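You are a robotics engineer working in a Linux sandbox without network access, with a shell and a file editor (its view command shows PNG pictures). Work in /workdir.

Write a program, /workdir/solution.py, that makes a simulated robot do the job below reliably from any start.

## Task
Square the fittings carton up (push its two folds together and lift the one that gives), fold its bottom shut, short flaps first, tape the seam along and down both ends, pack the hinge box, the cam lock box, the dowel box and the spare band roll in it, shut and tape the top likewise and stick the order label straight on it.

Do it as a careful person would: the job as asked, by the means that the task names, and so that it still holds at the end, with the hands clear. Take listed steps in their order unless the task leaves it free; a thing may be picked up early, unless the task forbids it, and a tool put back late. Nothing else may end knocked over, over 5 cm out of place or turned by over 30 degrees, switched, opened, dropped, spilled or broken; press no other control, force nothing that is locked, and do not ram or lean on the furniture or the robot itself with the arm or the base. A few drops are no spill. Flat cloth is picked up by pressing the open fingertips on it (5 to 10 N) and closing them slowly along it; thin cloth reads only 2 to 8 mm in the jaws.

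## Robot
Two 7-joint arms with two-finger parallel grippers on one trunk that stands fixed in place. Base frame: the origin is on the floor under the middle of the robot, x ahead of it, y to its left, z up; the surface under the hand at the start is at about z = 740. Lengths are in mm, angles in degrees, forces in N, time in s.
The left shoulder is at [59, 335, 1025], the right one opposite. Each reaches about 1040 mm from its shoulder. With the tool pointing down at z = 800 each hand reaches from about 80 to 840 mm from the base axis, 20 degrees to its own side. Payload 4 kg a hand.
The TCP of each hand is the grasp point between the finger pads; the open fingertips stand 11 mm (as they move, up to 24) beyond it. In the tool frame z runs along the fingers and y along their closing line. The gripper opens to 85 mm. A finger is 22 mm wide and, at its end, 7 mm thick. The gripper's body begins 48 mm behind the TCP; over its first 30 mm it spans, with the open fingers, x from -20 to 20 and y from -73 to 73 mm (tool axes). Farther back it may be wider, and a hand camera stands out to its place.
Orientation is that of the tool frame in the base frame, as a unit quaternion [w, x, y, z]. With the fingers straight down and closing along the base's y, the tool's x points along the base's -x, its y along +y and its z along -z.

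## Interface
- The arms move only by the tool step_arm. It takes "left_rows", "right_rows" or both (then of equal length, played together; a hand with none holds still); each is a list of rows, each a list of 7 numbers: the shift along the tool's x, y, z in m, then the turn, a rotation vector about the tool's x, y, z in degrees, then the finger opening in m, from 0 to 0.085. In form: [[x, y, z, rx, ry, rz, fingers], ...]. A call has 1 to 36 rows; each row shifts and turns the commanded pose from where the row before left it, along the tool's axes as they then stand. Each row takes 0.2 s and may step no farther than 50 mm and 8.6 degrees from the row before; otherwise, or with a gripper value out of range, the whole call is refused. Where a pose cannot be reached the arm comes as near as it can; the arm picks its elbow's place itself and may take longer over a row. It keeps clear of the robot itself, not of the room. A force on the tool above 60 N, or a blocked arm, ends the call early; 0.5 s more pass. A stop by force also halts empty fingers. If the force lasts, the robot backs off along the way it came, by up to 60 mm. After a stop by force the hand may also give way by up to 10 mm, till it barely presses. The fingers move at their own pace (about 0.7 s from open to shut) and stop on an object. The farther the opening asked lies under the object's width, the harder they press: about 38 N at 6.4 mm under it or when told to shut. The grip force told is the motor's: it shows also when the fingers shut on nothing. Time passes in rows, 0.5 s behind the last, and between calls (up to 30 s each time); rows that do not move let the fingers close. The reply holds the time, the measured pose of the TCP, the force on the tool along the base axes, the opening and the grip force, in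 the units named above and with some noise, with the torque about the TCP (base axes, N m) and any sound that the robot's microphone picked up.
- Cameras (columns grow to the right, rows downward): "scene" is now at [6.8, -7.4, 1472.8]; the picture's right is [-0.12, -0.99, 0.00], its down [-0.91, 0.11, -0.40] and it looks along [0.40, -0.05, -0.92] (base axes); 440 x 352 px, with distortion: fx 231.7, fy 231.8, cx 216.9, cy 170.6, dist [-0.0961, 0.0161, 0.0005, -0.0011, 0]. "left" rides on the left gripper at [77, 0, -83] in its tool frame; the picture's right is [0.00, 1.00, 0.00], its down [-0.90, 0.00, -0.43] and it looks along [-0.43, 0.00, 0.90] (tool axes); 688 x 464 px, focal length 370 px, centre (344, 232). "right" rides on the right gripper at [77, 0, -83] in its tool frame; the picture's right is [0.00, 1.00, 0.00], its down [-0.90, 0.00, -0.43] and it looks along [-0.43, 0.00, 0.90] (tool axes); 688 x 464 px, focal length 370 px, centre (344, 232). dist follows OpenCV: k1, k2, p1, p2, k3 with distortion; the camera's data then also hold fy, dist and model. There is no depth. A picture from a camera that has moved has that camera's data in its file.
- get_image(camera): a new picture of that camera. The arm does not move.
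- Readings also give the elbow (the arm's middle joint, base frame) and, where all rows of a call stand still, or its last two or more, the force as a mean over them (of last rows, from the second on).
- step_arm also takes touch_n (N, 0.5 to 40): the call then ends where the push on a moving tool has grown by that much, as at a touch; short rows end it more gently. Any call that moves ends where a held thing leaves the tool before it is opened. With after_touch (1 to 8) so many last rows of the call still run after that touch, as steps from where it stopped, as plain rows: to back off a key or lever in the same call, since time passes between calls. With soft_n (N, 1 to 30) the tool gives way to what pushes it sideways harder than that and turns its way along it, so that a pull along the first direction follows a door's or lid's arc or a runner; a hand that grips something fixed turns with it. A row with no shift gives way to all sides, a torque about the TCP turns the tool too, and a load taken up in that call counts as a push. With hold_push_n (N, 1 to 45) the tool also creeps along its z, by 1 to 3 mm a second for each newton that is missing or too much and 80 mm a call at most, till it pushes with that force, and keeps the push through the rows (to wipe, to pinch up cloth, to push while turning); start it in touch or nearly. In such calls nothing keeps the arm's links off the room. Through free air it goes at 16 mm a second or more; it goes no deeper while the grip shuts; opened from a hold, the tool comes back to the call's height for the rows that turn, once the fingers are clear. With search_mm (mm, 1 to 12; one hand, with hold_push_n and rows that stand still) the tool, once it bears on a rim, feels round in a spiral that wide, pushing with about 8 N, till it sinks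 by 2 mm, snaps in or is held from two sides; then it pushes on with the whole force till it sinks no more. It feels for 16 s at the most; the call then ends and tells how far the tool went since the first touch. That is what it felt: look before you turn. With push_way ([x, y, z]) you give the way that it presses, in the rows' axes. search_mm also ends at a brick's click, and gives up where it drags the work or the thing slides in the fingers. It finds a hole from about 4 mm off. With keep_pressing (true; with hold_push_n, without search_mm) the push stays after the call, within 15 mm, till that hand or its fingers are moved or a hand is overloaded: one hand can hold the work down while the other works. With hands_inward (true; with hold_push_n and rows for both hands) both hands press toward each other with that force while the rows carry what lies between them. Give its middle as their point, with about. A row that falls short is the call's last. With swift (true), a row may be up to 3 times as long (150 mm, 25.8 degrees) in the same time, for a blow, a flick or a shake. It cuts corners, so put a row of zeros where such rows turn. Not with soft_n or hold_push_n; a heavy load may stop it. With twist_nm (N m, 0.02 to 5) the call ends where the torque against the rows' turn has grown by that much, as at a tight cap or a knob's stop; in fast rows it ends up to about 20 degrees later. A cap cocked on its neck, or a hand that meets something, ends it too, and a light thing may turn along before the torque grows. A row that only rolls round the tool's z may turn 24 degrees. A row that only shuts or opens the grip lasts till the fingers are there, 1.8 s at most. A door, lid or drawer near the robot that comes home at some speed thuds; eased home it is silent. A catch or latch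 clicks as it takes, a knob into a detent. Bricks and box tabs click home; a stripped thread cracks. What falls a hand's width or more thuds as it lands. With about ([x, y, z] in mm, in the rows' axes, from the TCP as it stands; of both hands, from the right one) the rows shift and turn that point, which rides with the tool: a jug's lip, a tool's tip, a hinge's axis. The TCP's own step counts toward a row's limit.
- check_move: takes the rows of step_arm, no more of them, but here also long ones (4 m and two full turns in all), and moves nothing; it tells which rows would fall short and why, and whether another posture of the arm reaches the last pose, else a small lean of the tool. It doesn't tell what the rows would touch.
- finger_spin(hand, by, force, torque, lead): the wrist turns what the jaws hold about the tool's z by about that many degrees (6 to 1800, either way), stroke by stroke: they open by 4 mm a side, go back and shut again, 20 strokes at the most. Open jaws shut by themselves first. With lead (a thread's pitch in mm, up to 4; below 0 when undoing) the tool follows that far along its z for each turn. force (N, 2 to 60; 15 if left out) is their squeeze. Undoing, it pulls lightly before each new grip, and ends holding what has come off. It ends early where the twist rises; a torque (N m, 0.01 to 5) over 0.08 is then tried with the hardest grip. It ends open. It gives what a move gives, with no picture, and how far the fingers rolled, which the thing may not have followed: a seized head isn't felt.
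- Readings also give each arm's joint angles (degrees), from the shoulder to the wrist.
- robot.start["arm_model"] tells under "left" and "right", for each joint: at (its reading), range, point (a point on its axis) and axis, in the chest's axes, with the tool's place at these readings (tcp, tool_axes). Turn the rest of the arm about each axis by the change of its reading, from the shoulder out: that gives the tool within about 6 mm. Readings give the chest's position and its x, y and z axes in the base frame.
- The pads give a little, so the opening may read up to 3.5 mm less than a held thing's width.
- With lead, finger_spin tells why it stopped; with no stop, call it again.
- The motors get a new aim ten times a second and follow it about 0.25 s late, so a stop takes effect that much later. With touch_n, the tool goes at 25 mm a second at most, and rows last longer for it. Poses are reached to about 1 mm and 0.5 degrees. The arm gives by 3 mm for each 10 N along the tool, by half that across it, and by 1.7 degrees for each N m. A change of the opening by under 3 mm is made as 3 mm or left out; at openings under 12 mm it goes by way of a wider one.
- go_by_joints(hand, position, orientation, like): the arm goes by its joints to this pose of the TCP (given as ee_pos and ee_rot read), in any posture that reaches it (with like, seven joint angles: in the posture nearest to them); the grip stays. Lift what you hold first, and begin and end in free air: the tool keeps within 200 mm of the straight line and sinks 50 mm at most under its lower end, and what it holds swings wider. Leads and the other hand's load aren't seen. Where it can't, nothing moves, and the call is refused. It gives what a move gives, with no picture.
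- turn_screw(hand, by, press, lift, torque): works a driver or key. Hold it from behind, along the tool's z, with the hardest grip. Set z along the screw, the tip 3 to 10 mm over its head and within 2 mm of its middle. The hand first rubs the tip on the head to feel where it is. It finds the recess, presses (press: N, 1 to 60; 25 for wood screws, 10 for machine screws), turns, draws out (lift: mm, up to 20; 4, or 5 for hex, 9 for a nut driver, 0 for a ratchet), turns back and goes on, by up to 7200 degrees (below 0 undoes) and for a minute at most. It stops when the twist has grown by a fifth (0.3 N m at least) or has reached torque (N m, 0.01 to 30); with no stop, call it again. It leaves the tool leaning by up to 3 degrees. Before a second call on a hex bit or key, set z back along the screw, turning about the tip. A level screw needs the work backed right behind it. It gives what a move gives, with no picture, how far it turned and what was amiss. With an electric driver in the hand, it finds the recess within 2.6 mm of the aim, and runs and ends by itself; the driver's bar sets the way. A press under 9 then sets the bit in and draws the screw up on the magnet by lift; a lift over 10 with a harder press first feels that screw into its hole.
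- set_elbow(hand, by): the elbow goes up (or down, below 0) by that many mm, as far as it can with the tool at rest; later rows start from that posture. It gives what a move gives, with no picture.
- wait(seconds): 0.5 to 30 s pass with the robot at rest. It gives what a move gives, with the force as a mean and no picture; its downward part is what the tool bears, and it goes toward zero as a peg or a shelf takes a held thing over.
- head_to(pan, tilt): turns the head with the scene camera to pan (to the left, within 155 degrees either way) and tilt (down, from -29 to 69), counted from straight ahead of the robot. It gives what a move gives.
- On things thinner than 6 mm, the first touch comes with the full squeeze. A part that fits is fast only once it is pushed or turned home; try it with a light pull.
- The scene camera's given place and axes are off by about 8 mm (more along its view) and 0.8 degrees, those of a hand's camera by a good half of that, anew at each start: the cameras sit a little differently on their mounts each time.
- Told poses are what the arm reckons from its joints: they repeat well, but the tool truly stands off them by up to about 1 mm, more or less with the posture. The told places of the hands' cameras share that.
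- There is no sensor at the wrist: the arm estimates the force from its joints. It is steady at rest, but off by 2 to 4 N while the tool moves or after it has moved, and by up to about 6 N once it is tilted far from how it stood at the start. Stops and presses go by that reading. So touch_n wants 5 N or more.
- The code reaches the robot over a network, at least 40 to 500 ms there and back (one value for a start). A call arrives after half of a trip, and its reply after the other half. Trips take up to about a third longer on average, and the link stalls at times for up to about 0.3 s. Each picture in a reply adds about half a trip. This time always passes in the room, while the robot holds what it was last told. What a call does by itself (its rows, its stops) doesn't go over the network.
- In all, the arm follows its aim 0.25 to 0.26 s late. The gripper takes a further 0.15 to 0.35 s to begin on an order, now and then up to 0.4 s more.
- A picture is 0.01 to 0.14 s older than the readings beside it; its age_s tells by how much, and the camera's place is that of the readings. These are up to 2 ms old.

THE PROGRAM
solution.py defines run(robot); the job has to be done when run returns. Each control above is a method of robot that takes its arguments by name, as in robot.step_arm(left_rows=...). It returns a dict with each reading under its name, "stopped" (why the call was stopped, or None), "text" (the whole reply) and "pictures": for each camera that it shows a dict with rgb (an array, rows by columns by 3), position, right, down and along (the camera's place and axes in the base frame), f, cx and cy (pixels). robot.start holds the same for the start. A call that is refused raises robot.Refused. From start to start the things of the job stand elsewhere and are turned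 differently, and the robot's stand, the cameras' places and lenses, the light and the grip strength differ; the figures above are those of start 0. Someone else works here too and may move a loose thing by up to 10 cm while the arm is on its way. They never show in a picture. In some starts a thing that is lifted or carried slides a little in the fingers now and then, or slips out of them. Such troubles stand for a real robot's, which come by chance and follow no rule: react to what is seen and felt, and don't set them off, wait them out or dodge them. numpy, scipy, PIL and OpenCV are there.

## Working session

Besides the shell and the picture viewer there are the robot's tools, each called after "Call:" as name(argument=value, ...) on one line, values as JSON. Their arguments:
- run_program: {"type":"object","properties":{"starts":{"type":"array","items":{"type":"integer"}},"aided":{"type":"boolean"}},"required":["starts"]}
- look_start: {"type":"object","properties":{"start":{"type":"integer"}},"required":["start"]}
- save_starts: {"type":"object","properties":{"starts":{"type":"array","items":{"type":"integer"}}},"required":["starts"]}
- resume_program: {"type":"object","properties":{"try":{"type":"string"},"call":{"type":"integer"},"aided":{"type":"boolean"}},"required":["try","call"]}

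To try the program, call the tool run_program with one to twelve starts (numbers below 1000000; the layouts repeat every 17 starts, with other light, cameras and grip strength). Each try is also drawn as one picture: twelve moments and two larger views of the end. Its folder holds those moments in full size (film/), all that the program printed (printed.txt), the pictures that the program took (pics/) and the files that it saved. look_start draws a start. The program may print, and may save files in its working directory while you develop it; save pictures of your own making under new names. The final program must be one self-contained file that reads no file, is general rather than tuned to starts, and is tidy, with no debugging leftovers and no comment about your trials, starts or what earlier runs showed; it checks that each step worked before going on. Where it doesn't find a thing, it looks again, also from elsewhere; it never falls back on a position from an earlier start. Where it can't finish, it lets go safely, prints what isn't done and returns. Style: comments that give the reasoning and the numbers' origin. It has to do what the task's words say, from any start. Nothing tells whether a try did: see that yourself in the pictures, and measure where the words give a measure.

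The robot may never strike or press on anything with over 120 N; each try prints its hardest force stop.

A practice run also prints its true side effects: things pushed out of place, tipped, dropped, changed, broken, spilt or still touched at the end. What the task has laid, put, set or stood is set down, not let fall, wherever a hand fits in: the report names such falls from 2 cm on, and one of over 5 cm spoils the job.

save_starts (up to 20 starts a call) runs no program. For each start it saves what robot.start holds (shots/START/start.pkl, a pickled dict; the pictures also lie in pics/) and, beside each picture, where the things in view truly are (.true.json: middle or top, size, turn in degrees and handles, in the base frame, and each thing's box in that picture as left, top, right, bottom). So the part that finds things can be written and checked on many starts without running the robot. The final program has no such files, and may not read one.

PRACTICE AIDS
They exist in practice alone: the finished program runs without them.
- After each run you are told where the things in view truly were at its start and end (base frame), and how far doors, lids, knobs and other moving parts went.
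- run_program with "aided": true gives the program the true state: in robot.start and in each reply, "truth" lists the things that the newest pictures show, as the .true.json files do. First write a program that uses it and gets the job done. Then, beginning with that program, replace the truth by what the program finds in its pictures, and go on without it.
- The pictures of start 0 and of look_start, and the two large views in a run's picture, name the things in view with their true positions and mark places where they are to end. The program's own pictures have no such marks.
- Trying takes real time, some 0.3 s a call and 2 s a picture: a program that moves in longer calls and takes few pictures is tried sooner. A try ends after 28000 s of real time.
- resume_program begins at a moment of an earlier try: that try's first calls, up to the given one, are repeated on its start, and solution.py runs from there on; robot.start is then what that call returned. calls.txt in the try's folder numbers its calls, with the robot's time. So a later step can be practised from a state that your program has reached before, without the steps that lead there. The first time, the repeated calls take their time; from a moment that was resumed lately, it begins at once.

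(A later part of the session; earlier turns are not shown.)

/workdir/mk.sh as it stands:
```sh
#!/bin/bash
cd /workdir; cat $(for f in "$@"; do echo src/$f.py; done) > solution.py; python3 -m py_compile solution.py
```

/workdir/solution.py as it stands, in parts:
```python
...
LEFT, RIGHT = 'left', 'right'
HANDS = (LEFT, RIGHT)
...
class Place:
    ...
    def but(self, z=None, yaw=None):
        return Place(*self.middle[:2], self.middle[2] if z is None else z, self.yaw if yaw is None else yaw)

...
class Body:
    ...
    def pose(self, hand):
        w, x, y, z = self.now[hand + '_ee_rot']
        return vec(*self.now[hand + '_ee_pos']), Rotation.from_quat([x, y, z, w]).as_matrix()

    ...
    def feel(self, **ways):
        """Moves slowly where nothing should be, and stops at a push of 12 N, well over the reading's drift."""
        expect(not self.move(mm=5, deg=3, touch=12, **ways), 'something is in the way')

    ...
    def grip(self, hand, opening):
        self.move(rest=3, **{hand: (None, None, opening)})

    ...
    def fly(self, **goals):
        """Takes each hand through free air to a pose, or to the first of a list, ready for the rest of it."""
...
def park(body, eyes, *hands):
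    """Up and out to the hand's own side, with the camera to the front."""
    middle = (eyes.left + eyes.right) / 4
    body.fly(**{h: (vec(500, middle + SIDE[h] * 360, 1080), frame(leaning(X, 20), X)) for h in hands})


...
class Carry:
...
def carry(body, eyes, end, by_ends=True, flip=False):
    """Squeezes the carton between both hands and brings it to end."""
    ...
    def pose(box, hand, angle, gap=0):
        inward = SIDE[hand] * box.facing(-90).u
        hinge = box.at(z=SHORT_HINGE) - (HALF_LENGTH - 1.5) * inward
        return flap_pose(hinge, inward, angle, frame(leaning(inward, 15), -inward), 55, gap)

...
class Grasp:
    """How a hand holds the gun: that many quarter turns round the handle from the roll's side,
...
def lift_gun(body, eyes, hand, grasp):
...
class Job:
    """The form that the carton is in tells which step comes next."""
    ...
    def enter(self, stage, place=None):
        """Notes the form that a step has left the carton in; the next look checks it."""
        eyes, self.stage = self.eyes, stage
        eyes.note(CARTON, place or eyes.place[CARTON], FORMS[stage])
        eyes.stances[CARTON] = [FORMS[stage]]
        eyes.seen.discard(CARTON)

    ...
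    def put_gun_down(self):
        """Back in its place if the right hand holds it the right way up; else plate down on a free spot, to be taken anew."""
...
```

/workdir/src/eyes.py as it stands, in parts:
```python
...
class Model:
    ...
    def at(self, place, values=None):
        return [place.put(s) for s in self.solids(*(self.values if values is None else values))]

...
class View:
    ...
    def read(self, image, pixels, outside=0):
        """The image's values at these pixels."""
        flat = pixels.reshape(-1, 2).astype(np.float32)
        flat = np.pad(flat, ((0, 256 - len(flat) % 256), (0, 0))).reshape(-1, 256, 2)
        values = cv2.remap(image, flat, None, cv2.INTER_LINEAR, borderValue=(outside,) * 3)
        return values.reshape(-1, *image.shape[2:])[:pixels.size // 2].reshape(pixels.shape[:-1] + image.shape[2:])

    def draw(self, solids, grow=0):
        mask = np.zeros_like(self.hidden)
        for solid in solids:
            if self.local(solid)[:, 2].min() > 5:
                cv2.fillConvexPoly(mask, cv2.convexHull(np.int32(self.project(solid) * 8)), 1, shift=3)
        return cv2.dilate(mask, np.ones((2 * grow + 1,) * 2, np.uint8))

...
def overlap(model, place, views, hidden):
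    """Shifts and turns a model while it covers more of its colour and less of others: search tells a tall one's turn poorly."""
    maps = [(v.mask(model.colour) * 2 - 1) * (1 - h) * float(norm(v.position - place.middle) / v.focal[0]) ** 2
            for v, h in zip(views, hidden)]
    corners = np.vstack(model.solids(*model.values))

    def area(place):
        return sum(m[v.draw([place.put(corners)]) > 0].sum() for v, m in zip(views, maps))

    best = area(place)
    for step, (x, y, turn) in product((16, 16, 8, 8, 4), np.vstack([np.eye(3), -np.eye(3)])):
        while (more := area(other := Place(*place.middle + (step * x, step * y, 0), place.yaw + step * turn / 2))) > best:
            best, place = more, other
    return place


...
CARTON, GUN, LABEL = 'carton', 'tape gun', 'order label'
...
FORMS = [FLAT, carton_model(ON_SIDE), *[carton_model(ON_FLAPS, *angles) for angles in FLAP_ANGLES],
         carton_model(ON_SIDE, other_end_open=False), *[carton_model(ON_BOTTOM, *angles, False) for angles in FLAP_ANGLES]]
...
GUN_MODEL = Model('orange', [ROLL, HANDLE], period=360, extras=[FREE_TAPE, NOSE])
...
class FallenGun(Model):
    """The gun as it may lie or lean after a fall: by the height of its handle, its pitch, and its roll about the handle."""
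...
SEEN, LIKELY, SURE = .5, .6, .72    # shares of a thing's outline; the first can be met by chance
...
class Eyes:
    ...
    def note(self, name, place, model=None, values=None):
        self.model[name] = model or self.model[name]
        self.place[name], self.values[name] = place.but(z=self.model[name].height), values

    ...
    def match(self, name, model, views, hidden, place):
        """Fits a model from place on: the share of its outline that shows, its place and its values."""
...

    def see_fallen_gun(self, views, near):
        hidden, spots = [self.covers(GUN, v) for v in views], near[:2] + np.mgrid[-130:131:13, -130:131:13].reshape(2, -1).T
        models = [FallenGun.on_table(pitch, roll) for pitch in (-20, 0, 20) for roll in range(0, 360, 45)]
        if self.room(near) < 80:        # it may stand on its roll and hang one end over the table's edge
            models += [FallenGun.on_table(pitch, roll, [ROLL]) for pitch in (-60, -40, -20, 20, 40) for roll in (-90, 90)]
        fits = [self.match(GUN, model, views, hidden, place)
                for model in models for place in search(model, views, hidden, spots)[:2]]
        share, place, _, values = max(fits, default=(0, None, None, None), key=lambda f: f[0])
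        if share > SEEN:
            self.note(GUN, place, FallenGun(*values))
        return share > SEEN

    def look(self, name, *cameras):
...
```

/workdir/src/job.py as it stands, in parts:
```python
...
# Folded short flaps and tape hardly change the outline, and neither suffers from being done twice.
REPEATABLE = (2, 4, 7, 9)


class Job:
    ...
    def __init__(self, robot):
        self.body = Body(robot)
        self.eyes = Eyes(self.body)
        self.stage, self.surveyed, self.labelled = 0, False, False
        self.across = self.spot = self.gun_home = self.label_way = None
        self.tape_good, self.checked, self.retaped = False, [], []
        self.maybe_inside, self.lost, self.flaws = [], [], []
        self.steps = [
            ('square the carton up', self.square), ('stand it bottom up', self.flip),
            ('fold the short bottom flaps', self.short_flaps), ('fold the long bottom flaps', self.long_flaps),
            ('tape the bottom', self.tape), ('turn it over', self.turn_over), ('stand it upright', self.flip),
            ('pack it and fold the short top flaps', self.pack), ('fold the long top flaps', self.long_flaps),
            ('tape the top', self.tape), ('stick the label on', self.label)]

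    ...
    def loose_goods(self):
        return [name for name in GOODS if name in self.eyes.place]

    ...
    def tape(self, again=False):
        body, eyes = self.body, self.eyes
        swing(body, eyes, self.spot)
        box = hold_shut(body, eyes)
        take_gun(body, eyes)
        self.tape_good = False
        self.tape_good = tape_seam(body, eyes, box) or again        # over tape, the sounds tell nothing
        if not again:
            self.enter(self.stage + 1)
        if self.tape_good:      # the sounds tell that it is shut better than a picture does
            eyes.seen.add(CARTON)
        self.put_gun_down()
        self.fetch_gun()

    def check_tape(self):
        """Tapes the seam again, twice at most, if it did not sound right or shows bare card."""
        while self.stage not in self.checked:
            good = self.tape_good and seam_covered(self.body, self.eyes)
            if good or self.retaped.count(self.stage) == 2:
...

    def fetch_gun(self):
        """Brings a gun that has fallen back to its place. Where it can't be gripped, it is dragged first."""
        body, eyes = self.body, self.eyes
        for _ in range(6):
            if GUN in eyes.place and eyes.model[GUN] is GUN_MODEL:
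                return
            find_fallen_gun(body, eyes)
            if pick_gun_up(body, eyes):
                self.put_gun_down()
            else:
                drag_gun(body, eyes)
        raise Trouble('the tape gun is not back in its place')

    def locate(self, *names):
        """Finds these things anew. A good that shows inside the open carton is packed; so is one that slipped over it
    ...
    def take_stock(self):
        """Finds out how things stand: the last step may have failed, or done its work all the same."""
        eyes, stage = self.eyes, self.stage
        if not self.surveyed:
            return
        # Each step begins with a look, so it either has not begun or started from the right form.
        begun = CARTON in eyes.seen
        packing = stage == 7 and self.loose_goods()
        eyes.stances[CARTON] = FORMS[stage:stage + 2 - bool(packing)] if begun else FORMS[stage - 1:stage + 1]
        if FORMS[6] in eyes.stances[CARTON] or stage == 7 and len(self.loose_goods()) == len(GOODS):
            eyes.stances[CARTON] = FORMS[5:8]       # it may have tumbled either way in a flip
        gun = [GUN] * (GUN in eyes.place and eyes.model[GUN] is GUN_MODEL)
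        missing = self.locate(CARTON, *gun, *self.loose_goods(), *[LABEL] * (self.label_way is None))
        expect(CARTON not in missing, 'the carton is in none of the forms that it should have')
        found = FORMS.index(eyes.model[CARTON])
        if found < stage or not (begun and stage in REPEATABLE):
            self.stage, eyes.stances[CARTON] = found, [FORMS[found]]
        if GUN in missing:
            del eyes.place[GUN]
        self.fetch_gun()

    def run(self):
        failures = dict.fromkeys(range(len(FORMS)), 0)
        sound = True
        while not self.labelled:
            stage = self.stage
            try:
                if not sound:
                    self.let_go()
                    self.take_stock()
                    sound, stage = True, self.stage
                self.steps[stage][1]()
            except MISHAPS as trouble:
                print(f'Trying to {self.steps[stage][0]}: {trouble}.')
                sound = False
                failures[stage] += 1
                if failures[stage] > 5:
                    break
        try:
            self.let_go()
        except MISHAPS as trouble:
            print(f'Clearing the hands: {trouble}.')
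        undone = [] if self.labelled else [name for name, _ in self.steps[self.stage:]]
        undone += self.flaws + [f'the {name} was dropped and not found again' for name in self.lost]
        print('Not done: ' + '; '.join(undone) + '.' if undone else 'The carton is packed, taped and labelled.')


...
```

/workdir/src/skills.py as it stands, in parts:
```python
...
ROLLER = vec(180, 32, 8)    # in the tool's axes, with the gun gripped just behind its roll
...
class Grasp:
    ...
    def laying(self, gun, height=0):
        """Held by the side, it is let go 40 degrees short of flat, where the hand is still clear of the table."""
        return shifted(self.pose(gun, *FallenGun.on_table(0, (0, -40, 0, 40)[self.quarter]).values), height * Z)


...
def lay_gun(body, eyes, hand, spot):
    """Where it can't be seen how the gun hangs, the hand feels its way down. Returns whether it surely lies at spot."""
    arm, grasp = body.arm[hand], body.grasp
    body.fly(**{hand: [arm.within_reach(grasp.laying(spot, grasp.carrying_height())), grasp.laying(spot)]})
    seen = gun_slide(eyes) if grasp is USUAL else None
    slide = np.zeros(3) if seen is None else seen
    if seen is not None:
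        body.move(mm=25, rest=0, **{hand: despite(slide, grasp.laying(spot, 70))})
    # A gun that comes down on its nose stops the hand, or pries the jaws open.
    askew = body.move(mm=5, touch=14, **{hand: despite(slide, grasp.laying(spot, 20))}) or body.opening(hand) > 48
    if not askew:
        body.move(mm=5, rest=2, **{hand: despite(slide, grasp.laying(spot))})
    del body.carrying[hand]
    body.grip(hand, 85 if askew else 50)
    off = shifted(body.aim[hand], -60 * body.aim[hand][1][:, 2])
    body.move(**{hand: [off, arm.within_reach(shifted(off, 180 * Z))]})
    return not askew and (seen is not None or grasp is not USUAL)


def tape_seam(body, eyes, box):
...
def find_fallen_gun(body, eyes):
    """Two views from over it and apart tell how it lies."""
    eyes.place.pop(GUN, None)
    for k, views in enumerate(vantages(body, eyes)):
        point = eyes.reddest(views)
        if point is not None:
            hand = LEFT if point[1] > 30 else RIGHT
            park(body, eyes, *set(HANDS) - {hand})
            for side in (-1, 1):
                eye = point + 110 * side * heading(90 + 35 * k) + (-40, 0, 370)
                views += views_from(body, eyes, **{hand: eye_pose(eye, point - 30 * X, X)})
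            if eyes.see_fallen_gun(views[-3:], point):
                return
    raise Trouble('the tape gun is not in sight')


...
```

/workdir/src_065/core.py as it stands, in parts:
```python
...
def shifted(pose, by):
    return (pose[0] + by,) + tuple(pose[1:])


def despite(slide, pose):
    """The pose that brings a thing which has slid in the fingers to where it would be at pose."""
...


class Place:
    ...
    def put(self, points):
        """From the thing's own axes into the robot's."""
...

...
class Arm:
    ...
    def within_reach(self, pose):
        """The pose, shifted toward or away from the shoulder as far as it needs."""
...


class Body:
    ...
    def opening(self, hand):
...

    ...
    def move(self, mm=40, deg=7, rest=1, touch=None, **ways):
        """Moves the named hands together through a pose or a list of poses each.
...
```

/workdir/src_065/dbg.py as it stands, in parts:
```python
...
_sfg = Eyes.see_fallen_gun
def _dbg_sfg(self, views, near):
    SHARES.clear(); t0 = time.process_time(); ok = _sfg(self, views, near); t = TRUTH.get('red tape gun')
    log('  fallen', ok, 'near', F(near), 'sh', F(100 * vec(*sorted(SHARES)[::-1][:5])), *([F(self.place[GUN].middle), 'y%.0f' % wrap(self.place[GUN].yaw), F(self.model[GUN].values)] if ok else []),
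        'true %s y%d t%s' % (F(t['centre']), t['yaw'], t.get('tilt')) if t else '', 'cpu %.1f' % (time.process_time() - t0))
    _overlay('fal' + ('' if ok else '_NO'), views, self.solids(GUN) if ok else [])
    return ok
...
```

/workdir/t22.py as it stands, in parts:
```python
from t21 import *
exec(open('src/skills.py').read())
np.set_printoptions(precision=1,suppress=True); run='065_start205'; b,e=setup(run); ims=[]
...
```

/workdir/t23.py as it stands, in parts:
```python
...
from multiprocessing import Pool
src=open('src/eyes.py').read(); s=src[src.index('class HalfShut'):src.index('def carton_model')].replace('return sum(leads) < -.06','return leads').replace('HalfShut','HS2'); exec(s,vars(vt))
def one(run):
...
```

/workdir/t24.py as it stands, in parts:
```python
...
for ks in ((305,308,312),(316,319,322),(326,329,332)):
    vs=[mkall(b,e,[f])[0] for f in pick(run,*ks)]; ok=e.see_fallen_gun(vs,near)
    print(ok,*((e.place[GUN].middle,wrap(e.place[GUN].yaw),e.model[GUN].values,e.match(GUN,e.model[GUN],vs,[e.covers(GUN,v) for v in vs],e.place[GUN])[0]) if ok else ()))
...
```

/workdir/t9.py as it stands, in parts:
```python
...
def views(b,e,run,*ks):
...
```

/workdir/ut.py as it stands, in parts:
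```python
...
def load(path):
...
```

View /workdir/v/a.png

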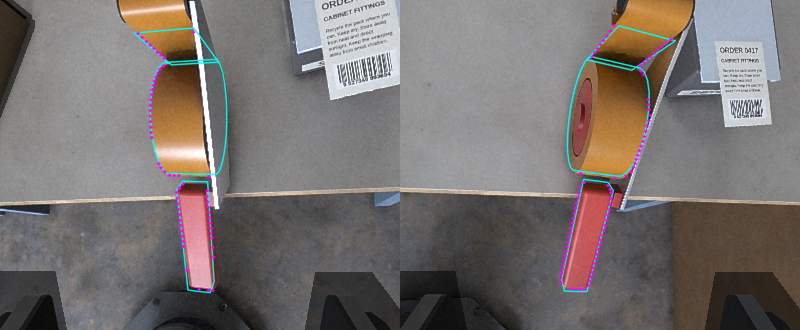

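```bash
cd /workdir && python3 - <<'E'
def sub(f,a,b):
    s=open(f).read(); assert s.count(a)==1,(f,a); open(f,'w').write(s.replace(a,b))
E_,S,J='src/eyes.py','src/skills.py','src/job.py'
sub(E_,'''    corners = np.vstack(model.solids(*model.values))

    def area(place):
        return sum(m[v.draw([place.put(corners)]) > 0].sum() for v, m in zip(views, maps))
''','''
    def area(place):
        solids = model.at(place)
        return sum(m[v.draw(solids) > 0].sum() for v, m in zip(views, maps))
''')
sub(E_,'''    def see_fallen_gun(self, views, near):
''','''    def see_fallen_gun(self, views, near, enough=SEEN):
''')
sub(E_,'''        share, place, _, values = max(fits, default=(0, None, None, None), key=lambda f: f[0])
        if share > SEEN:
            self.note(GUN, place, FallenGun(*values))
        return share > SEEN
''','''        for count in (4, 1):        # the best are fitted again from where they have got to
            for _, place, _, values in sorted(fits, key=lambda f: -f[0])[:count]:
                model = FallenGun(*values)
                fits += [self.match(GUN, model, views, hidden, p) for p in (place, overlap(model, place, views, hidden))]
        share, place, _, values = max(fits, default=(0, None, None, None), key=lambda f: f[0])
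        if share > enough:
            self.note(GUN, place, FallenGun(*values))
        return share > enough
''')
sub(S,'''    """Two views from over it and apart tell how it lies."""''','''    """Two views from over it and apart tell how it lies. As it surely is there, a poorer fit will do with each try."""''')
sub(S,'eyes.see_fallen_gun(views[-3:], point):','eyes.see_fallen_gun(views[-3:], point, SEEN - .05 * k):')
sub(S,'''    askew = body.move(mm=5, touch=14, **{hand: despite(slide, grasp.laying(spot, 20))}) or body.opening(hand) > 48
    if not askew:
''','''    askew = body.move(mm=5, touch=14, **{hand: despite(slide, grasp.laying(spot, 20))}) or body.opening(hand) > 48
    height, nose = body.aim[hand][0][2] - grasp.laying(spot)[0][2], ROLLER[0] + grasp.back
    if askew and seen is None and 45 < height < nose + 30 and body.opening(hand) < 48:
        # Let go that high, it would topple. So its nose is set where it belongs, and the hand comes down on an arc round it.
        arc = [arm.within_reach(shifted(grasp.laying(spot, h), (nose - math.sqrt(max(0, nose ** 2 - h ** 2))) * spot.u))
               for h in np.linspace(height, 12, 7)]
        body.move(mm=20, **{hand: [shifted(body.aim[hand][:2], 25 * Z), shifted(arc[0], 25 * Z)]})
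        body.move(mm=5, touch=18, **{hand: arc})
    if not askew:
''')
sub(J,'''        self.fetch_gun()

    def run(self):
        failures = dict.fromkeys(range(len(FORMS)), 0)
        sound = True
''','''        if self.failures[-1] < 4:       # the label needs no gun
            self.fetch_gun()

    def run(self):
        sound = True
''')
sub(J,'''                failures[stage] += 1
                if failures[stage] > 5:
''','''                self.failures[stage] += 1
                if self.failures[stage] == TRIES:
''')
sub(J,'''        self.maybe_inside, self.lost, self.flaws = [], [], []
''','''        self.maybe_inside, self.lost, self.flaws, self.failures = [], [], [], [0] * len(FORMS)
''')
sub(J,'''REPEATABLE = (2, 4, 7, 9)
''','''REPEATABLE = (2, 4, 7, 9)
TRIES = 9       # for each step; packing alone has four things that may slip
''')
sub(J,'''            if GUN in eyes.place and eyes.model[GUN] is GUN_MODEL:
                return
''','''            if self.gun_is_home():
                return
''')
sub(J,'''    def fetch_gun(self):''','''    def gun_is_home(self):
        return GUN in self.eyes.place and self.eyes.model[GUN] is GUN_MODEL

    def fetch_gun(self):''')
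sub(J,'''        gun = [GUN] * (GUN in eyes.place and eyes.model[GUN] is GUN_MODEL)
        missing = self.locate(CARTON, *gun, *self.loose_goods()''','''        missing = self.locate(CARTON, *[GUN] * self.gun_is_home(), *self.loose_goods()''')
sub(J,'''        print('Not done: ''','''        undone += [f'the {GUN} is not back in its place'] * (self.surveyed and not self.gun_is_home())
        print('Not done: ''')
E
sed -i 's/e.see_fallen_gun(vs,near)/e.see_fallen_gun(vs,near,.3)/' t24.py; time python3 t24.py; cat src/rec.py; cat src/e7.py
```

```text
(323, 324, 325) 0.80 6 [590.6  40.4 818.5] -91
(346, 347) 0.91 6 [529.2  41.3 818.5] 90
(361, 362, 363) 0.91 6 [529.8  39.9 818.5] 90
(369, 370, 371) 0.81 6 [531.   41.4 818.5] 90
(391, 392) 0.83 5 [592.7  42.5 864. ] -89
(409, 410, 411) 0.87 5 [592.9  39.1 864. ] -89
(293, 294, 295) 0.77 6 [625.4 140.5 818.5] -89
(316, 317) 0.82 7 [627.8 142.5 789.5] -90
(331, 332, 333) 0.88 7 [626.2 140.7 789.5] -90
(335, 336, 337) 0.90 5 [626.8 140.6 864. ] -89
(343, 344, 345) 0.81 7 [626.8 141.7 789.5] -89
[ 418. -236.  775.] 434
True [ 420.5 -232.2  740. ] -9.549149781079961 [ 56.7 -19.7 274.6] 0.44482758620689655
True [ 420.  -238.5  740. ] -3.63918502537274 [ 31.9 -34.9 -83.9] 0.4827586206896552
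True [ 421.  -240.3  740. ] -3.6571782238147534 [ 34.9 -35.2 -90.7] 0.4307692307692308
_tape = Job.tape
def _to(self):
    body, eyes = self.body, self.eyes
    if not hasattr(self, 'n'):
        self.n = 0; self.rng = int(body.now['left_ee_pos'][0] * 1000) % 1000
    self.n += 1
    if self.n > 4:
        self.labelled = True; return
    rng = np.random.default_rng(self.rng + self.n)
    box = hold_shut(body, eyes)
    take_gun(body, eyes)
    way = body.route(RIGHT, gun_pose(box, *TAPE_WAY[0]))[1]
    k = int(rng.integers(0, 5))
    if k: body.move(mm=48, deg=8.4, rest=0, right=way[:k])
    del body.carrying[RIGHT]; body.move(rest=0, right=(None, None, 30)); log('DROP', k)
    try: body.move(mm=48, deg=8.4, right=way[k])
    except Trouble: pass
    self.let_go()
    self.take_stock()
    log('RECOVERED')
Job.tape = _to


# experiment: mishaps at the ends of repeatable steps
_n = {'short': 0, 'tape': 0}
_fs, _ts = fold_short_flaps, tape_seam
def fold_short_flaps(body, eyes):
    _n['short'] += 1
    if _n['short'] == 3: raise Trouble('TEST before top short flaps')
    _fs(body, eyes)
    if _n['short'] in (1, 4): raise Trouble('TEST after short flaps')
def tape_seam(body, eyes, box):
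    _n['tape'] += 1
    r = _ts(body, eyes, box)
    if _n['tape'] == 1: raise Trouble('TEST after tape')
    return r
real	2m36.823s
user	2m31.726s
sys	0m4.658s
```

```bash
cd /workdir && cat > src/e8.py <<'E'


# experiment: untold extra flips, drooping gun
_flip, _check = Job.flip, Job.check_tape
_done = set()
def _variant(job): return {474: 0}.get(int(job.body.robot.start['left_ee_pos'][0]), int(job.body.robot.start['left_ee_pos'][0] * 10) % 3)
def _flip2(self):
    _flip(self); v = _variant(self); body, eyes = self.body, self.eyes
    if 'flip' in _done or self.stage != (7, 6, 7)[v]: return
    _done.add('flip'); believed = self.stage; log('TEST variant', v)
    for k, yaw in ([(6, 90)], [(7, -90)], [(6, 90), (5, -90)])[v]:
        end = self.across.but(z=FORMS[k].height)
        carry(body, eyes, end, flip=True); self.enter(k, end.but(yaw=yaw))
    self.enter(believed, self.across)
def _check2(self):
    body, eyes = self.body, self.eyes
    if self.stage not in _done:
        _done.add(self.stage); lean = -(25, 40)[self.stage == 10]
        park(body, eyes, *HANDS); gun = eyes.place[GUN]; g = Grasp(0, lean, 30); grip = (*g.pose(gun), 46); back = shifted(grip, -50 * grip[1][:, 2])
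        body.fly(right=[body.arm[RIGHT].within_reach(shifted(back, 200 * Z)), back, grip]); body.feel(right=[back, grip]); body.grip(RIGHT, 0)
        log('TEST droop', lean); lift_gun(body, eyes, RIGHT, Grasp(0, 0, 30)); self.put_gun_down(); self.fetch_gun()
    _check(self)
Job.flip, Job.check_tape = _flip2, _check2
E
./mk.sh core eyes skills job dbg e8; python3 - <<'E'
import pickle,numpy as np
exec(open('/workdir/solution.py').read().split('# ---------------------------------------------------------------- debug')[0])
for n in range(17):
    x=pickle.load(open(f'/workdir/shots/{n}/start.pkl','rb'))['left_ee_pos'][0]; print(n,{474:0}.get(int(x),int(x*10)%3),end=' | ')
g=Grasp(0,-30,30); h=Grasp(0,0,30); print('\nnose dir when hand upright',h.axes@g.axes.T@X)
E
```

```text
0 0 | 1 0 | 2 2 | 3 0 | 4 0 | 5 1 | 6 1 | 7 2 | 8 2 | 9 0 | 10 0 | 11 0 | 12 1 | 13 0 | 14 2 | 15 0 | 16 0 | 
nose dir when hand upright [ 0.8660254  0.        -0.5      ]
```

Call:
run_program(starts=[207,211,209], aided=true)

```text
start 207: the program crashed; ended at 585 s after 260 calls; force stops 0; side effects: none; picture: runs/066_start207/film.png
truly, at the start (base frame, mm): fittings carton middle [543.0, 94.0, 742.0], turned -115.0 degrees; hinge box middle [621.0, 279.0, 757.0], turned -155.0 degrees; fittings carton inside top [505.0, 112.0, 818.0], turned -115.0 degrees; cam lock box middle [577.0, 385.0, 755.0], turned 93.0 degrees; dowel box middle [428.0, 321.0, 756.0], turned -18.0 degrees; spare band roll middle [471.0, 446.0, 751.0], turned -24.0 degrees; order label middle [438.0, -446.0, 815.0], turned -92.0 degrees; fittings carton back bottom flap middle [402.0, -6.0, 751.0], turned to 0.0 degrees (shut 90.0, open 0.0); fittings carton back wall middle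 [480.0, -42.0, 751.0], turned to 178.0 degrees (shut 90.0, open 0.0); fittings carton back top flap middle [559.0, -78.0, 751.0], turned to 0.0 degrees (shut 90.0, open 0.0); fittings carton front bottom flap middle [464.0, 130.0, 742.0], turned to 0.0 degrees (shut 90.0, open 0.0); fittings carton left bottom flap middle [483.0, 161.0, 748.0], turned to 0.0 degrees (shut 90.0, open 0.0); fittings carton left wall middle [558.0, 126.0, 748.0], turned to 2.0 degrees (shut 90.0, open 0.0); fittings carton front top flap middle [621.0, 58.0, 742.0], turned to 0.0 degrees (shut 90.0, open 0.0); fittings carton left top flap middle [632.0, 92.0, 748.0], turned to 0.0 degrees (shut 90.0, open 0.0); red tape gun middle [568.0, -270.0, 769.0], turned 15.0 degrees
truly, at the end (base frame, mm): fittings carton middle [518.0, 100.0, 864.0], turned -10.0 degrees; hinge box middle [638.0, 480.0, 757.0], turned -180.0 degrees; fittings carton inside top [531.0, 175.0, 906.0], turned -10.0 degrees; cam lock box middle [577.0, 385.0, 755.0], turned 93.0 degrees; dowel box middle [408.0, 359.0, 756.0], turned 0.0 degrees; spare band roll middle [471.0, 446.0, 751.0], turned -24.0 degrees; order label middle [438.0, -446.0, 815.0], turned -92.0 degrees; fittings carton back bottom flap middle [541.0, 213.0, 912.0], turned to 90.3 degrees (shut 90.0, open 0.0); fittings carton left bottom flap middle [460.0, 187.0, 908.0], turned to 90.0 degrees (shut 90.0, open 0.0); fittings carton back wall middle [547.0, 251.0, 864.0], turned to 91.3 degrees (shut 90.0, open 0.0); fittings carton front bottom flap middle [525.0, 137.0, 912.0], turned to 90.3 degrees (shut 90.0, open 0.0); fittings carton right bottom flap middle [605.0, 163.0, 908.0], turned to 90.0 degrees (shut 90.0, open 0.0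); fittings carton left wall middle [422.0, 194.0, 864.0], turned to 88.7 degrees (shut 90.0, open 0.0); red tape gun middle [565.0, -275.0, 769.0], turned 15.0 degrees; fittings carton right wall middle [643.0, 156.0, 864.0], turned to 88.7 degrees (shut 90.0, open 0.0); fittings carton back top flap middle [547.0, 251.0, 778.0], turned to -0.1 degrees (shut 90.0, open 0.0)
truly, parts that move: fittings carton back bottom flap turns from 90 (shut) to 0 (open) degrees: 0 at the start, 0 to 90.3 on the way, 90.3 at the end; fittings carton back wall turns from 90 (shut) to 0 (open) degrees: 178 at the start, 45 to 178 on the way, 91.3 at the end; fittings carton back top flap turns from 90 (shut) to 0 (open) degrees: 0 at the start, -0.7 to 0.6 on the way, -0.1 at the end; fittings carton front bottom flap turns from 90 (shut) to 0 (open) degrees: 0 at the start, 0 to 90.5 on the way, 90.3 at the end; fittings carton left bottom flap turns from 90 (shut) to 0 (open) degrees: 0 at the start, 0 to 126.3 on the way, 90 at the end; fittings carton left wall turns from 90 (shut) to 0 (open) degrees: 2 at the start, 2 to 135 on the way, 88.7 at the end; fittings carton front top flap turns from 90 (shut) to 0 (open) degrees: 0 at the start, -1.1 to 2.9 on the way, 1.8 at the end; fittings carton left top flap turns from 90 (shut) to 0 (open) degrees: 0 at the start, 0 to 0 on the way, -0 at the end
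Traceback (most recent call last):
  File "solution.py", line 2588, in run
    job.run()
    ~~~~~~~^^
  File "solution.py", line 2418, in run
    self.steps[stage][1]()
    ~~~~~~~~~~~~~~~~~~~~^^
  File "solution.py", line 2584, in g
    log('==', job.stage, name, 'call', NCALL[0]); dump(job); f()
                                                             ~^^
  File "solution.py", line 2251, in turn_over
    self.check_tape()
    ~~~~~~~~~~~~~~~^^
  File "solution.py", line 2613, in _check2
    log('TEST droop', lean); lift_gun(body, eyes, RIGHT, Grasp(0, 0, 30)); self.put_gun_down(); self.fetch_gun()
                                                                                                ~~~~~~~~~~~~~~^^
  File "solution.py", line 2309, in fetch_gun
    find_fallen_gun(body, eyes)
    ~~~~~~~~~~~~~~~^^^^^^^^^^^^
  File "solution.py", line 1647, in find_fallen_gun
    if eyes.see_fallen_gun(views[-3:], point, SEEN - .05 * k):
       ~~~~~~~~~~~~~~~~~~~^^^^^^^^^^^^^^^^^^^^^^^^^^^^^^^^^^^
TypeError: _dbg_sfg() takes 3 positional arguments but 4 were given

start 211: the program ran to its end; ended at 1454 s after 575 calls; force stops 0; side effects: none; picture: runs/066_start211/film.png
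truly, at the start (base frame, mm): fittings carton middle [572.0, 152.0, 742.0], turned -93.0 degrees; hinge box middle [675.0, 403.0, 757.0], turned -143.0 degrees; fittings carton inside top [530.0, 155.0, 818.0], turned -93.0 degrees; cam lock box middle [534.0, 429.0, 755.0], turned 67.0 degrees; dowel box middle [538.0, 319.0, 756.0], turned 161.0 degrees; spare band roll middle [861.0, 282.0, 751.0], turned 56.0 degrees; order label middle [546.0, -393.0, 815.0], turned -82.0 degrees; fittings carton back bottom flap middle [478.0, 7.0, 751.0], turned to 0.0 degrees (shut 90.0, open 0.0); fittings carton left bottom flap middle [492.0, 192.0, 748.0], turned to 0.0 degrees (shut 90.0, open 0.0); fittings carton left wall middle [574.0, 187.0, 748.0], turned to 2.0 degrees (shut 90.0, open 0.0); fittings carton back wall middle [564.0, 3.0, 751.0], turned to 178.0 degrees (shut 90.0, open 0.0); fittings carton front bottom flap middle [486.0, 157.0, 742.0], turned to 0.0 degrees (shut 90.0, open 0.0); fittings carton left top flap middle [656.0, 183.0, 748.0], turned to 0.0 degrees (shut 90.0, open 0.0); fittings carton front top flap middle [658.0, 148.0, 742.0], turned to 0.0 degrees (shut 90.0, open 0.0); fittings carton back top flap middle [650.0, -2.0, 751.0], turned to 0.0 degrees (shut 90.0, open 0.0); red tape gun middle [618.0, -245.0, 769.0], turned 0.0 degrees
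truly, at the end (base frame, mm): fittings carton middle [644.0, 120.0, 895.0], turned -90.0 degrees; hinge box middle [568.0, 309.0, 757.0], turned 149.0 degrees; cam lock box middle [534.0, 429.0, 755.0], turned 67.0 degrees; dowel box middle [508.0, 544.0, 756.0], turned -180.0 degrees; spare band roll middle [861.0, 282.0, 751.0], turned 56.0 degrees; order label middle [546.0, -393.0, 815.0], turned -82.0 degrees; fittings carton left top flap middle [561.0, 232.0, 818.0], turned to 0.1 degrees (shut 90.0, open 0.0); fittings carton front top flap middle [557.0, 120.0, 895.0], turned to 0.1 degrees (shut 90.0, open 0.0); order label dispenser middle [596.0, -386.0, 777.0], turned -82.0 degrees; fittings carton left wall middle [644.0, 232.0, 818.0], turned to 89.9 degrees (shut 90.0, open 0.0); red tape gun middle [613.0, -247.0, 769.0], turned 0.0 degrees; fittings carton left bottom flap middle [688.0, 194.0, 819.0], turned to 89.8 degrees (shut 90.0, open 0.0); fittings carton front bottom flap middle [692.0, 120.0, 857.0], turned to 90.1 degrees (shut 90.0, open 0.0); fittings carton back top flap middle [557.0, 120.0, 742.0], turned to 0.9 degrees (shut 90.0, open 0.0); fittings carton back bottom flap middle [692.0, 120.0, 780.0], turned to 90.1 degrees (shut 90.0, open 0.0); fittings carton back wall middle [644.0, 120.0, 742.0], turned to 90.1 degrees (shut 90.0, open 0.0)
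truly, parts that move: fittings carton back bottom flap turns from 90 (shut) to 0 (open) degrees: 0 at the start, 0 to 90.3 on the way, 90.1 at the end; fittings carton left bottom flap turns from 90 (shut) to 0 (open) degrees: 0 at the start, 0 to 122.7 on the way, 89.8 at the end; fittings carton left wall turns from 90 (shut) to 0 (open) degrees: 2 at the start, 2 to 135 on the way, 89.9 at the end; fittings carton back wall turns from 90 (shut) to 0 (open) degrees: 178 at the start, 45 to 178 on the way, 90.1 at the end; fittings carton front bottom flap turns from 90 (shut) to 0 (open) degrees: 0 at the start, 0 to 90.6 on the way, 90.1 at the end; fittings carton left top flap turns from 90 (shut) to 0 (open) degrees: 0 at the start, 0 to 0.1 on the way, 0.1 at the end; fittings carton front top flap turns from 90 (shut) to 0 (open) degrees: 0 at the start, -1.6 to 3.1 on the way, 0.1 at the end; fittings carton back top flap turns from 90 (shut) to 0 (open) degrees: 0 at the start, -0.8 to 14.1 on the way, 0.9 at the end
Trying to pack it and fold the short top flaps: the carton is not as expected.
Trying to pack it and fold the short top flaps: the hinge box slipped out of the fingers.
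Trying to stand it upright: something is in the way.
Trying to stand it upright: something is in the way.
Trying to stand it upright: something is in the way.
Trying to stand it upright: something is in the way.
Trying to stand it upright: something is in the way.
Trying to stand it upright: something is in the way.
Trying to stand it upright: something is in the way.
Trying to stand it upright: something is in the way.
Trying to stand it upright: something is in the way.
Not done: stand it upright; pack it and fold the short top flaps; fold the long top flaps; tape the top; stick the label on.

start 209: the program ran to its end; ended at 1549 s after 632 calls; force stops 0; side effects: none; picture: runs/066_start209/film.png
truly, at the start (base frame, mm): fittings carton middle [515.0, 65.0, 742.0], turned -90.0 degrees; hinge box middle [670.0, 341.0, 757.0], turned -20.0 degrees; fittings carton inside top [473.0, 65.0, 818.0], turned -90.0 degrees; cam lock box middle [541.0, 293.0, 755.0], turned 177.0 degrees; dowel box middle [457.0, 289.0, 756.0], turned 104.0 degrees; spare band roll middle [473.0, 387.0, 751.0], turned -56.0 degrees; order label middle [552.0, -450.0, 815.0], turned -90.0 degrees; fittings carton back bottom flap middle [429.0, -85.0, 751.0], turned to 0.0 degrees (shut 90.0, open 0.0); fittings carton back wall middle [515.0, -85.0, 751.0], turned to 178.0 degrees (shut 90.0, open 0.0); fittings carton front bottom flap middle [429.0, 65.0, 742.0], turned to 0.0 degrees (shut 90.0, open 0.0); fittings carton left bottom flap middle [433.0, 100.0, 748.0], turned to 0.0 degrees (shut 90.0, open 0.0); fittings carton back top flap middle [601.0, -85.0, 751.0], turned to 0.0 degrees (shut 90.0, open 0.0); fittings carton left wall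 middle [515.0, 100.0, 748.0], turned to 2.0 degrees (shut 90.0, open 0.0); fittings carton front top flap middle [601.0, 65.0, 742.0], turned to 0.0 degrees (shut 90.0, open 0.0); fittings carton left top flap middle [597.0, 100.0, 748.0], turned to 0.0 degrees (shut 90.0, open 0.0); red tape gun middle [539.0, -295.0, 769.0], turned 0.0 degrees
truly, at the end (base frame, mm): fittings carton middle [543.0, 255.0, 790.0], turned -10.0 degrees; order label middle [538.0, 223.0, 840.0], turned -100.0 degrees; fittings carton front top flap middle [536.0, 218.0, 838.0], turned to 90.3 degrees (shut 90.0, open 0.0); fittings carton left top flap middle [458.0, 193.0, 834.0], turned to 90.0 degrees (shut 90.0, open 0.0); fittings carton back top flap middle [524.0, 141.0, 838.0], turned to 90.2 degrees (shut 90.0, open 0.0); order label dispenser middle [602.0, -450.0, 777.0], turned -90.0 degrees; fittings carton left wall middle [420.0, 199.0, 790.0], turned to 89.4 degrees (shut 90.0, open 0.0); red tape gun middle [540.0, -294.0, 769.0], turned 0.0 degrees; fittings carton back wall middle [517.0, 104.0, 790.0], turned to 90.6 degrees (shut 90.0, open 0.0)
truly, parts that move: fittings carton back bottom flap turns from 90 (shut) to 0 (open) degrees: 0 at the start, 0 to 90.3 on the way, 90 at the end; fittings carton back wall turns from 90 (shut) to 0 (open) degrees: 178 at the start, 45 to 178 on the way, 90.6 at the end; fittings carton front bottom flap turns from 90 (shut) to 0 (open) degrees: 0 at the start, 0 to 90.6 on the way, 90 at the end; fittings carton left bottom flap turns from 90 (shut) to 0 (open) degrees: 0 at the start, 0 to 130.8 on the way, 89.7 at the end; fittings carton back top flap turns from 90 (shut) to 0 (open) degrees: 0 at the start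, -1 to 90.6 on the way, 90.2 at the end; fittings carton left wall turns from 90 (shut) to 0 (open) degrees: 2 at the start, 2 to 135 on the way, 89.4 at the end; fittings carton front top flap turns from 90 (shut) to 0 (open) degrees: 0 at the start, -1 to 90.3 on the way, 90.3 at the end; fittings carton left top flap turns from 90 (shut) to 0 (open) degrees: 0 at the start, 0 to 127.4 on the way, 90 at the end
Trying to stand it upright: the carton is not as expected.
Trying to pack it and fold the short top flaps: the spare band roll slipped out of the fingers.
Trying to pack it and fold the short top flaps: the spare band roll slipped out of the fingers.
Trying to stick the label on: the right hand did not get where it was sent.
The carton is packed, taped and labelled.
```

```bash
cd /workdir && sed -i 's/def _dbg_sfg(self, views, near):/def _dbg_sfg(self, views, near, *a):/; s/ok = _sfg(self, views, near);/ok = _sfg(self, views, near, *a);/' src/dbg.py; for s in 207 211 209; do echo == $s; grep -A11 "TEST droop" runs/066_start$s/log.txt | grep -v "lift\|^--" | sed 's/|.* T [^ ]* [^ ]* [^ ]* [^ ]*//; s/#.*//' | cut -c1-130; done; echo; grep -n -A32 "hinge box slipped" runs/066_start211/log.txt | sed 's/W .* T [^ ]* [^ ]* [^ ]* [^ ]*//; s/#.*//' | cut -c1-200; grep -B5 "did not get where" runs/066_start209/log.txt | sed 's/W .* T [^ ]* [^ ]* [^ ]* [^ ]*//' | cut -c1-200
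```

```text
== 207
TEST droop -25
242 lay_gun:1519  r[504 -304 1140] e[-1 -1 3] F[-1 2 -3] g22/28   
243 lay_gun:1525  r[504 -304 958] e[-0 -1 -3] F[-2 1 -4] g22/28   
244 lay_gun:1525  r[506 -302 927] e[0 0 0] F[-2 -0 -5] g22/28  STOP stopped in row 9 (right hand): the force on the tool changed b
245 lay_gun:1531  r[567 -288 953] e[0 -0 0] F[-0 0 -4] g22/28   
246 lay_gun:1532  r[508 -303 804] e[1 -0 2] F[-0 -0 -0] g22/28   
247 lay_gun:1532  r[507 -304 791] e[1 -0 2] F[-1 -0 -0] g22/28   
248 lay_gun:1536  r[506 -304 790] e[0 -0 1] F[-2 0 -0] g85/0   
249 lay_gun:1538  r[505 -303 1030] e[-0 1 1] F[-1 -1 0] g85/0   
                                                                                                ~~~~~~~~~~~~~~^^
  File "solution.py", line 2309, in fetch_gun
    find_fallen_gun(body, eyes)
    ~~~~~~~~~~~~~~~^^^^^^^^^^^^
  File "solution.py", line 1647, in find_fallen_gun
    if eyes.see_fallen_gun(views[-3:], point, SEEN - .05 * k):
       ~~~~~~~~~~~~~~~~~~~^^^^^^^^^^^^^^^^^^^^^^^^^^^^^^^^^^^
TypeError: _dbg_sfg() takes 3 positional arguments but 4 were given

table 334 -648 552 [(np.float64(789.5999999999999), np.float64(-195.0)), (np.float64(755.2), np.float64(235.0))] {'scene': [3.7, 4
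== 211
TEST droop -25
207 lay_gun:1519  r[548 -264 1138] e[-2 -1 1] F[-1 -0 -4] g22/28   
208 lay_gun:1525  r[548 -264 961] e[-1 -1 1] F[0 0 -3] g22/28   
209 lay_gun:1525  r[550 -264 801] e[-1 -1 4] F[1 -0 -2] g22/28   
210 lay_gun:1534  r[549 -264 780] e[-1 -2 3] F[0 1 1] g22/27   
211 lay_gun:1536  r[549 -263 780] e[-1 -0 2] F[1 1 1] g51/0   
212 lay_gun:1538  r[548 -264 1020] e[-3 -1 3] F[-0 -1 0] g51/0   
  see tape g 0.9 r sh [95] [575 -265 740] y-0.3   moved [-5 -2] -1 err [1 0] -0.3 cpu 0.0
214 by_joints:388 J l[501 362 1080] e[0 -0 0] F[-2 -0 -1] g60/0   
== 209
TEST droop -25
224 lay_gun:1519  r[470 -313 1139] e[-0 -1 2] F[-1 -0 -5] g22/37   
225 lay_gun:1525  r[470 -313 958] e[-0 0 -2] F[2 -1 -4] g22/38   
226 lay_gun:1525  r[471 -313 794] e[1 -0 -3] F[1 -2 1] g22/38   
227 lay_gun:1534  r[470 -313 779] e[0 -0 2] F[-2 -2 9] g22/38   
228 lay_gun:1536  r[469 -313 779] e[-2 -0 2] F[2 -2 0] g50/0   
229 lay_gun:1538  r[469 -313 1014] e[-1 -0 -3] F[0 -1 -1] g50/0   
  see tape g 0.9 r sh [93] [494 -313 740] y-0.4   moved [-6 -0] -0 err [0 0] -0.4 cpu 0.0
231 by_joints:388 J l[500 334 1081] e[0 -0 0] F[0 -1 -2] g60/0   

306:!! Trying to pack it and fold the short top flaps: the hinge box slipped out of the fingers.
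307-318 let_go:2380  r[580 -72 1126] e[0 0 0] F[-1 0 2] g85/0 | 550,120,864 y-90 t90   
308-319 let_go:2380  l[519 324 1110] e[-1 -1 0] F[-0 -0 -1] g52/0 | 550,120,864 y-90 t90   
309-320 let_go:2381  l[499 362 1080] e[-1 -0 0] F[-0 0 -0] g52/0 | 550,120,864 y-90 t90   
310-321 by_joints:388 J l[500 362 1080] e[-0 0 -0] F[1 1 -2] g52/0 | 550,120,864 y-90 t90   
311-322 by_joints:388 J r[581 -72 1125] e[1 0 -0] F[0 0 2] g85/0 | 550,120,864 y-90 t90   
312-323 let_go:2384  r[500 -358 1080] e[0 0 -0] F[2 0 1] g85/0 | 550,120,864 y-90 t90   
313-324 vantages:1084  l[630 358 1084] e[0 0 0] F[2 0 -3] g85/0 r[631 -350 1082] e[1 -0 -1] F[0 -0 1] g85/0 | 550,120,864 y-90 t90   
314-  see carton 0.9 l+r+s sh [0 92 59 92 92 92 51 23 51 1 24 52 24 20 [625 119 864] y-89.9 form 5 [0 90 90 90 90] moved [-17 -1] 0 err [-1 -1] 0.1 cpu 7.7
315-  see tape g 0.7 l+r+s sh [67 59 9 11 5] [575 -265 740] y-0.2   moved [0 -0] 0 err [1 -0] -0.2 cpu 1.5
316-  see hinge  0.6 l+r+s sh [0 64 33 17 9 50 36 26 13 0 0 0 0 0 0] [557 318 740] y-212.7   moved [-117 -84] -69 err [-1 0] 0.3 cpu 2.6
317-  see cam lo 0.6 l+r+s sh [64 39 48 42 17 42 22 23 26 59 0 0 0 0 0 [533 430 740] y-113.4   moved [0 -0] -0 err [-1 1] -0.4 cpu 1.5
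318-  see dowel  0.5 l+r+s sh [53 53 27 20 30 53 17 27 13 53 0 0 0 0 0 [506 543 740] y1.0   moved [-1 -1] 1 err [-2 -1] 1.0 cpu 1.4
319-  see spare  0.8 l+r+s sh [83] [861 281 740] y3.8   moved [-1 -0] 0 err [-0 -1] -52.2 cpu 0.1
320-  see order  0.8 l+r+s sh [80] [546 -394 815] y-352.3   moved [-0 -0] -0 err [-0 -1] -0.3 cpu 0.1
321-328 vantages:1084  l[600 158 1082] e[-0 0 -1] F[-1 1 -1] g85/0 r[600 -150 1085] e[-0 0 2] F[0 -0 2] g85/0 | 550,120,864 y-90 t90   
322-  see dowel  0.0 l+r+s sh [27 27 20 20 17 27 17 23 20 27 0 0 0 0 0 [506 543 740] y1.0   moved [0 0] 0 err [-2 -1] 1.0 cpu 1.4
323-332 vantages:1084  l[770 269 1082] e[-1 1 -1] F[2 1 -2] g85/0 r[770 -260 1082] e[0 -0 -1] F[-1 0 1] g85/0 | 550,120,864 y-90 t90   
324-  see dowel  0.0 l+r+s sh [27 27 20 20 17 27 17 17 20 27 0 0 0 0 0 [506 543 740] y1.0   moved [0 0] 0 err [-2 -1] 1.0 cpu 1.4
325-336 vantages:1084  l[490 268 1083] e[-0 -0 -0] F[-0 1 -0] g85/0 r[491 -260 1084] e[0 -0 1] F[1 0 0] g85/0 | 550,120,864 y-90 t90   
326-337 by_joints:388 J r[491 -260 1083] e[1 -0 -0] F[0 -1 0] g85/0 | 550,120,864 y-90 t90   
327-  see dowel  0.9 l+r+s sh [93] [507 545 740] y0.2   moved [1 1] -1 err [-1 1] 0.2 cpu 0.1
328-== 5 turn it over call 340
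329-341 carry:1313  l[623 298 1048] e[0 -0 -0] F[0 2 -1] g60/0 r[622 -60 1049] e[-0 0 1] F[0 1 0] g60/0 | 550,120,864 y-90 t90   
330-  see carton 1.0 l+r+s sh [95] [626 120 864] y-90.0 form 5 [0 90 90 90 90] moved [1 0] -0 err [0 -0] -0.0 cpu 0.3
331-345 carry:1316  l[618 276 876] e[1 0 0] F[1 3 -1] g60/0 r[617 -36 876] e[0 1 1] F[1 -2 0] g60/0 | 550,120,864 y-90 t90   
332-346 carry:1316  l[617 272 867] e[0 -0 1] F[0 3 -0] g60/0 r[618 -33 866] e[1 0 -0] F[2 -1 1] g60/0 | 550,120,864 y-90 t90   
333-  see carton 0.7 s sh [74] [626 120 864] y-89.8 form 5 [-0 90 90 90 90] moved [0 1] 0 err [0 0] 0.2 cpu 0.1
334-348 carry:1321  l[620 253 867] e[3 7 0] F[-0 12 0] g56/0 r[620 -13 866] e[4 -7 -0] F[1 -12 1] g57/1 | 552,120,864 y-90 t90   
335-349 carry:1322  l[620 252 866] e[3 8 0] F[0 15 1] g61/1 r[621 -12 865] e[4 -8 -1] F[1 -13 0] g60/1 | 552,119,864 y-90 t90   
336-350 carry:1324  l[647 254 827] e[2 9 0] F[1 14 1] g61/1 r[647 -11 827] e[3 -7 0] F[-2 -12 3] g60/2 | 645,121,895 y-90 t180   
337-351 carry:1326  l[646 273 827] e[1 -0 -0] F[0 -1 -0] g60/0 r[646 -33 826] e[1 0 -0] F[0 1 -1] g60/0 | 644,120,895 y-90 t180   
338-352 carry:1327  l[640 299 1003] e[0 0 0] F[0 3 -1] g60/0 r[639 -59 1002] e[-1 0 -0] F[-1 -0 1] g60/0 | 644,120,895 y-90 t180   
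569 by_joints:388 J l[500 334 1080] e[-0 -0 -0] F[1 -2 -1] g60/0 | 543,255,790 y-10 t90   # t1362 [-64 19 -82 98 27 62 -24]
570 _check2:2612  r[434 -311 1014] e[-1 0 0] F[2 -3 -2] g46/0 | 543,255,790 y-10 t90   # t1364 [-132 12 -141 136 44 18 -45]
571 by_joints:388 J r[435 -311 1013] e[0 0 -0] F[-0 -3 -3] g46/0 | 543,255,790 y-10 t90   # t1369 [-59 53 -125 136 82 82 -91]
572 _check2:2612  r[436 -311 943] e[1 0 110] F[2 -5 -1] g46/0 | 543,255,790 y-10 t90   # t1372 [-56 50 -108 145 95 72 -104]
573 _check2:2612  r[436 -311 942] e[-32 0 167] F[2 -3 -2] g46/0 | 543,255,790 y-10 t90   # t1373 [-59 43 -103 145 97 61 -105]
!! Trying to stick the label on: the right hand did not get where it was sent.
```

```bash
cd /workdir && sed -n '339,348p' runs/066_start211/log.txt | sed 's/W .* T [^ ]* [^ ]* [^ ]* [^ ]*//; s/#.*//' | cut -c1-200; sed -n '297,305p' runs/066_start211/log.txt | sed 's/W .* T [^ ]* [^ ]* [^ ]* [^ ]*//; s/#.*//' | cut -c1-200
```

```text
== 6 stand it upright call 352
353 carry:1313  l[640 299 1003] e[1 -0 -0] F[-0 3 0] g60/0 r[639 -59 1002] e[-0 0 -1] F[-1 -0 1] g60/0 | 644,120,895 y-90 t180   
354 by_joints:388 J l[640 299 1003] e[0 0 0] F[-0 2 1] g60/0 | 644,120,895 y-90 t180   
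  see carton 0.8 l+r+s sh [84] [642 121 818] y-89.8 form 6 [0 -0 2 -1 1] moved [0 1] 0  cpu 0.2
358 carry:1316  l[615 277 830] e[0 -1 -1] F[-0 3 -2] g60/0 r[617 -35 830] e[1 0 0] F[2 -1 2] g60/0 | 644,120,895 y-90 t180   
359 carry:1316  l[615 276 829] e[0 0 0] F[1 3 2] g60/0 r[617 -34 824] e[0 0 0] F[2 -2 1] g60/0 | 644,120,895 y-90 t180  STOP stopped in row 3 (left hand): the force on the tool changed by as much as w
!! Trying to stand it upright: something is in the way.
360 let_go:2380  l[586 296 1069] e[-1 0 1] F[1 4 1] g60/0 | 644,120,895 y-90 t180   
361 let_go:2380  r[589 -52 1068] e[-0 0 1] F[1 -0 0] g60/0 | 644,120,895 y-90 t180   
362 let_go:2381  l[498 362 1080] e[-2 -0 -0] F[-0 0 -2] g60/0 | 644,120,895 y-90 t180   
309 take_good:1809  l[675 403 776] e[1 0 1] F[1 -0 1] g54/10 | 550,120,864 y-90 t90   
310 take_good:1810  | 550,120,864 y-90 t90   
311 take_good:1815  l[674 403 995] e[0 0 0] F[-0 -1 -1] g54/10 | 550,120,864 y-90 t90   
312 put_good:1894  l[643 167 987] e[1 0 0] F[-0 -0 -2] g54/10 | 550,120,864 y-90 t90   
  see carton 0.0 r+s sh [2 2 30 2 2] [642 120 790] y-90.0 form 7  moved [0 0] 0 err [16 0] 0.0 cpu 1.4
!! Trying to pack it and fold the short top flaps: the carton is not as expected.
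315 let_go:2380  r[587 -63 1092] e[0 -0 -1] F[-0 0 0] g85/0 | 550,120,864 y-90 t90   
316 let_go:2380  l[643 168 1060] e[0 0 0] F[0 1 -2] g54/11 | 550,120,864 y-90 t90   
317 let_go:2381 SLIPPED stopped in row 13 (left hand): the held thing left the tool; the commanded pose is now the measured one
```

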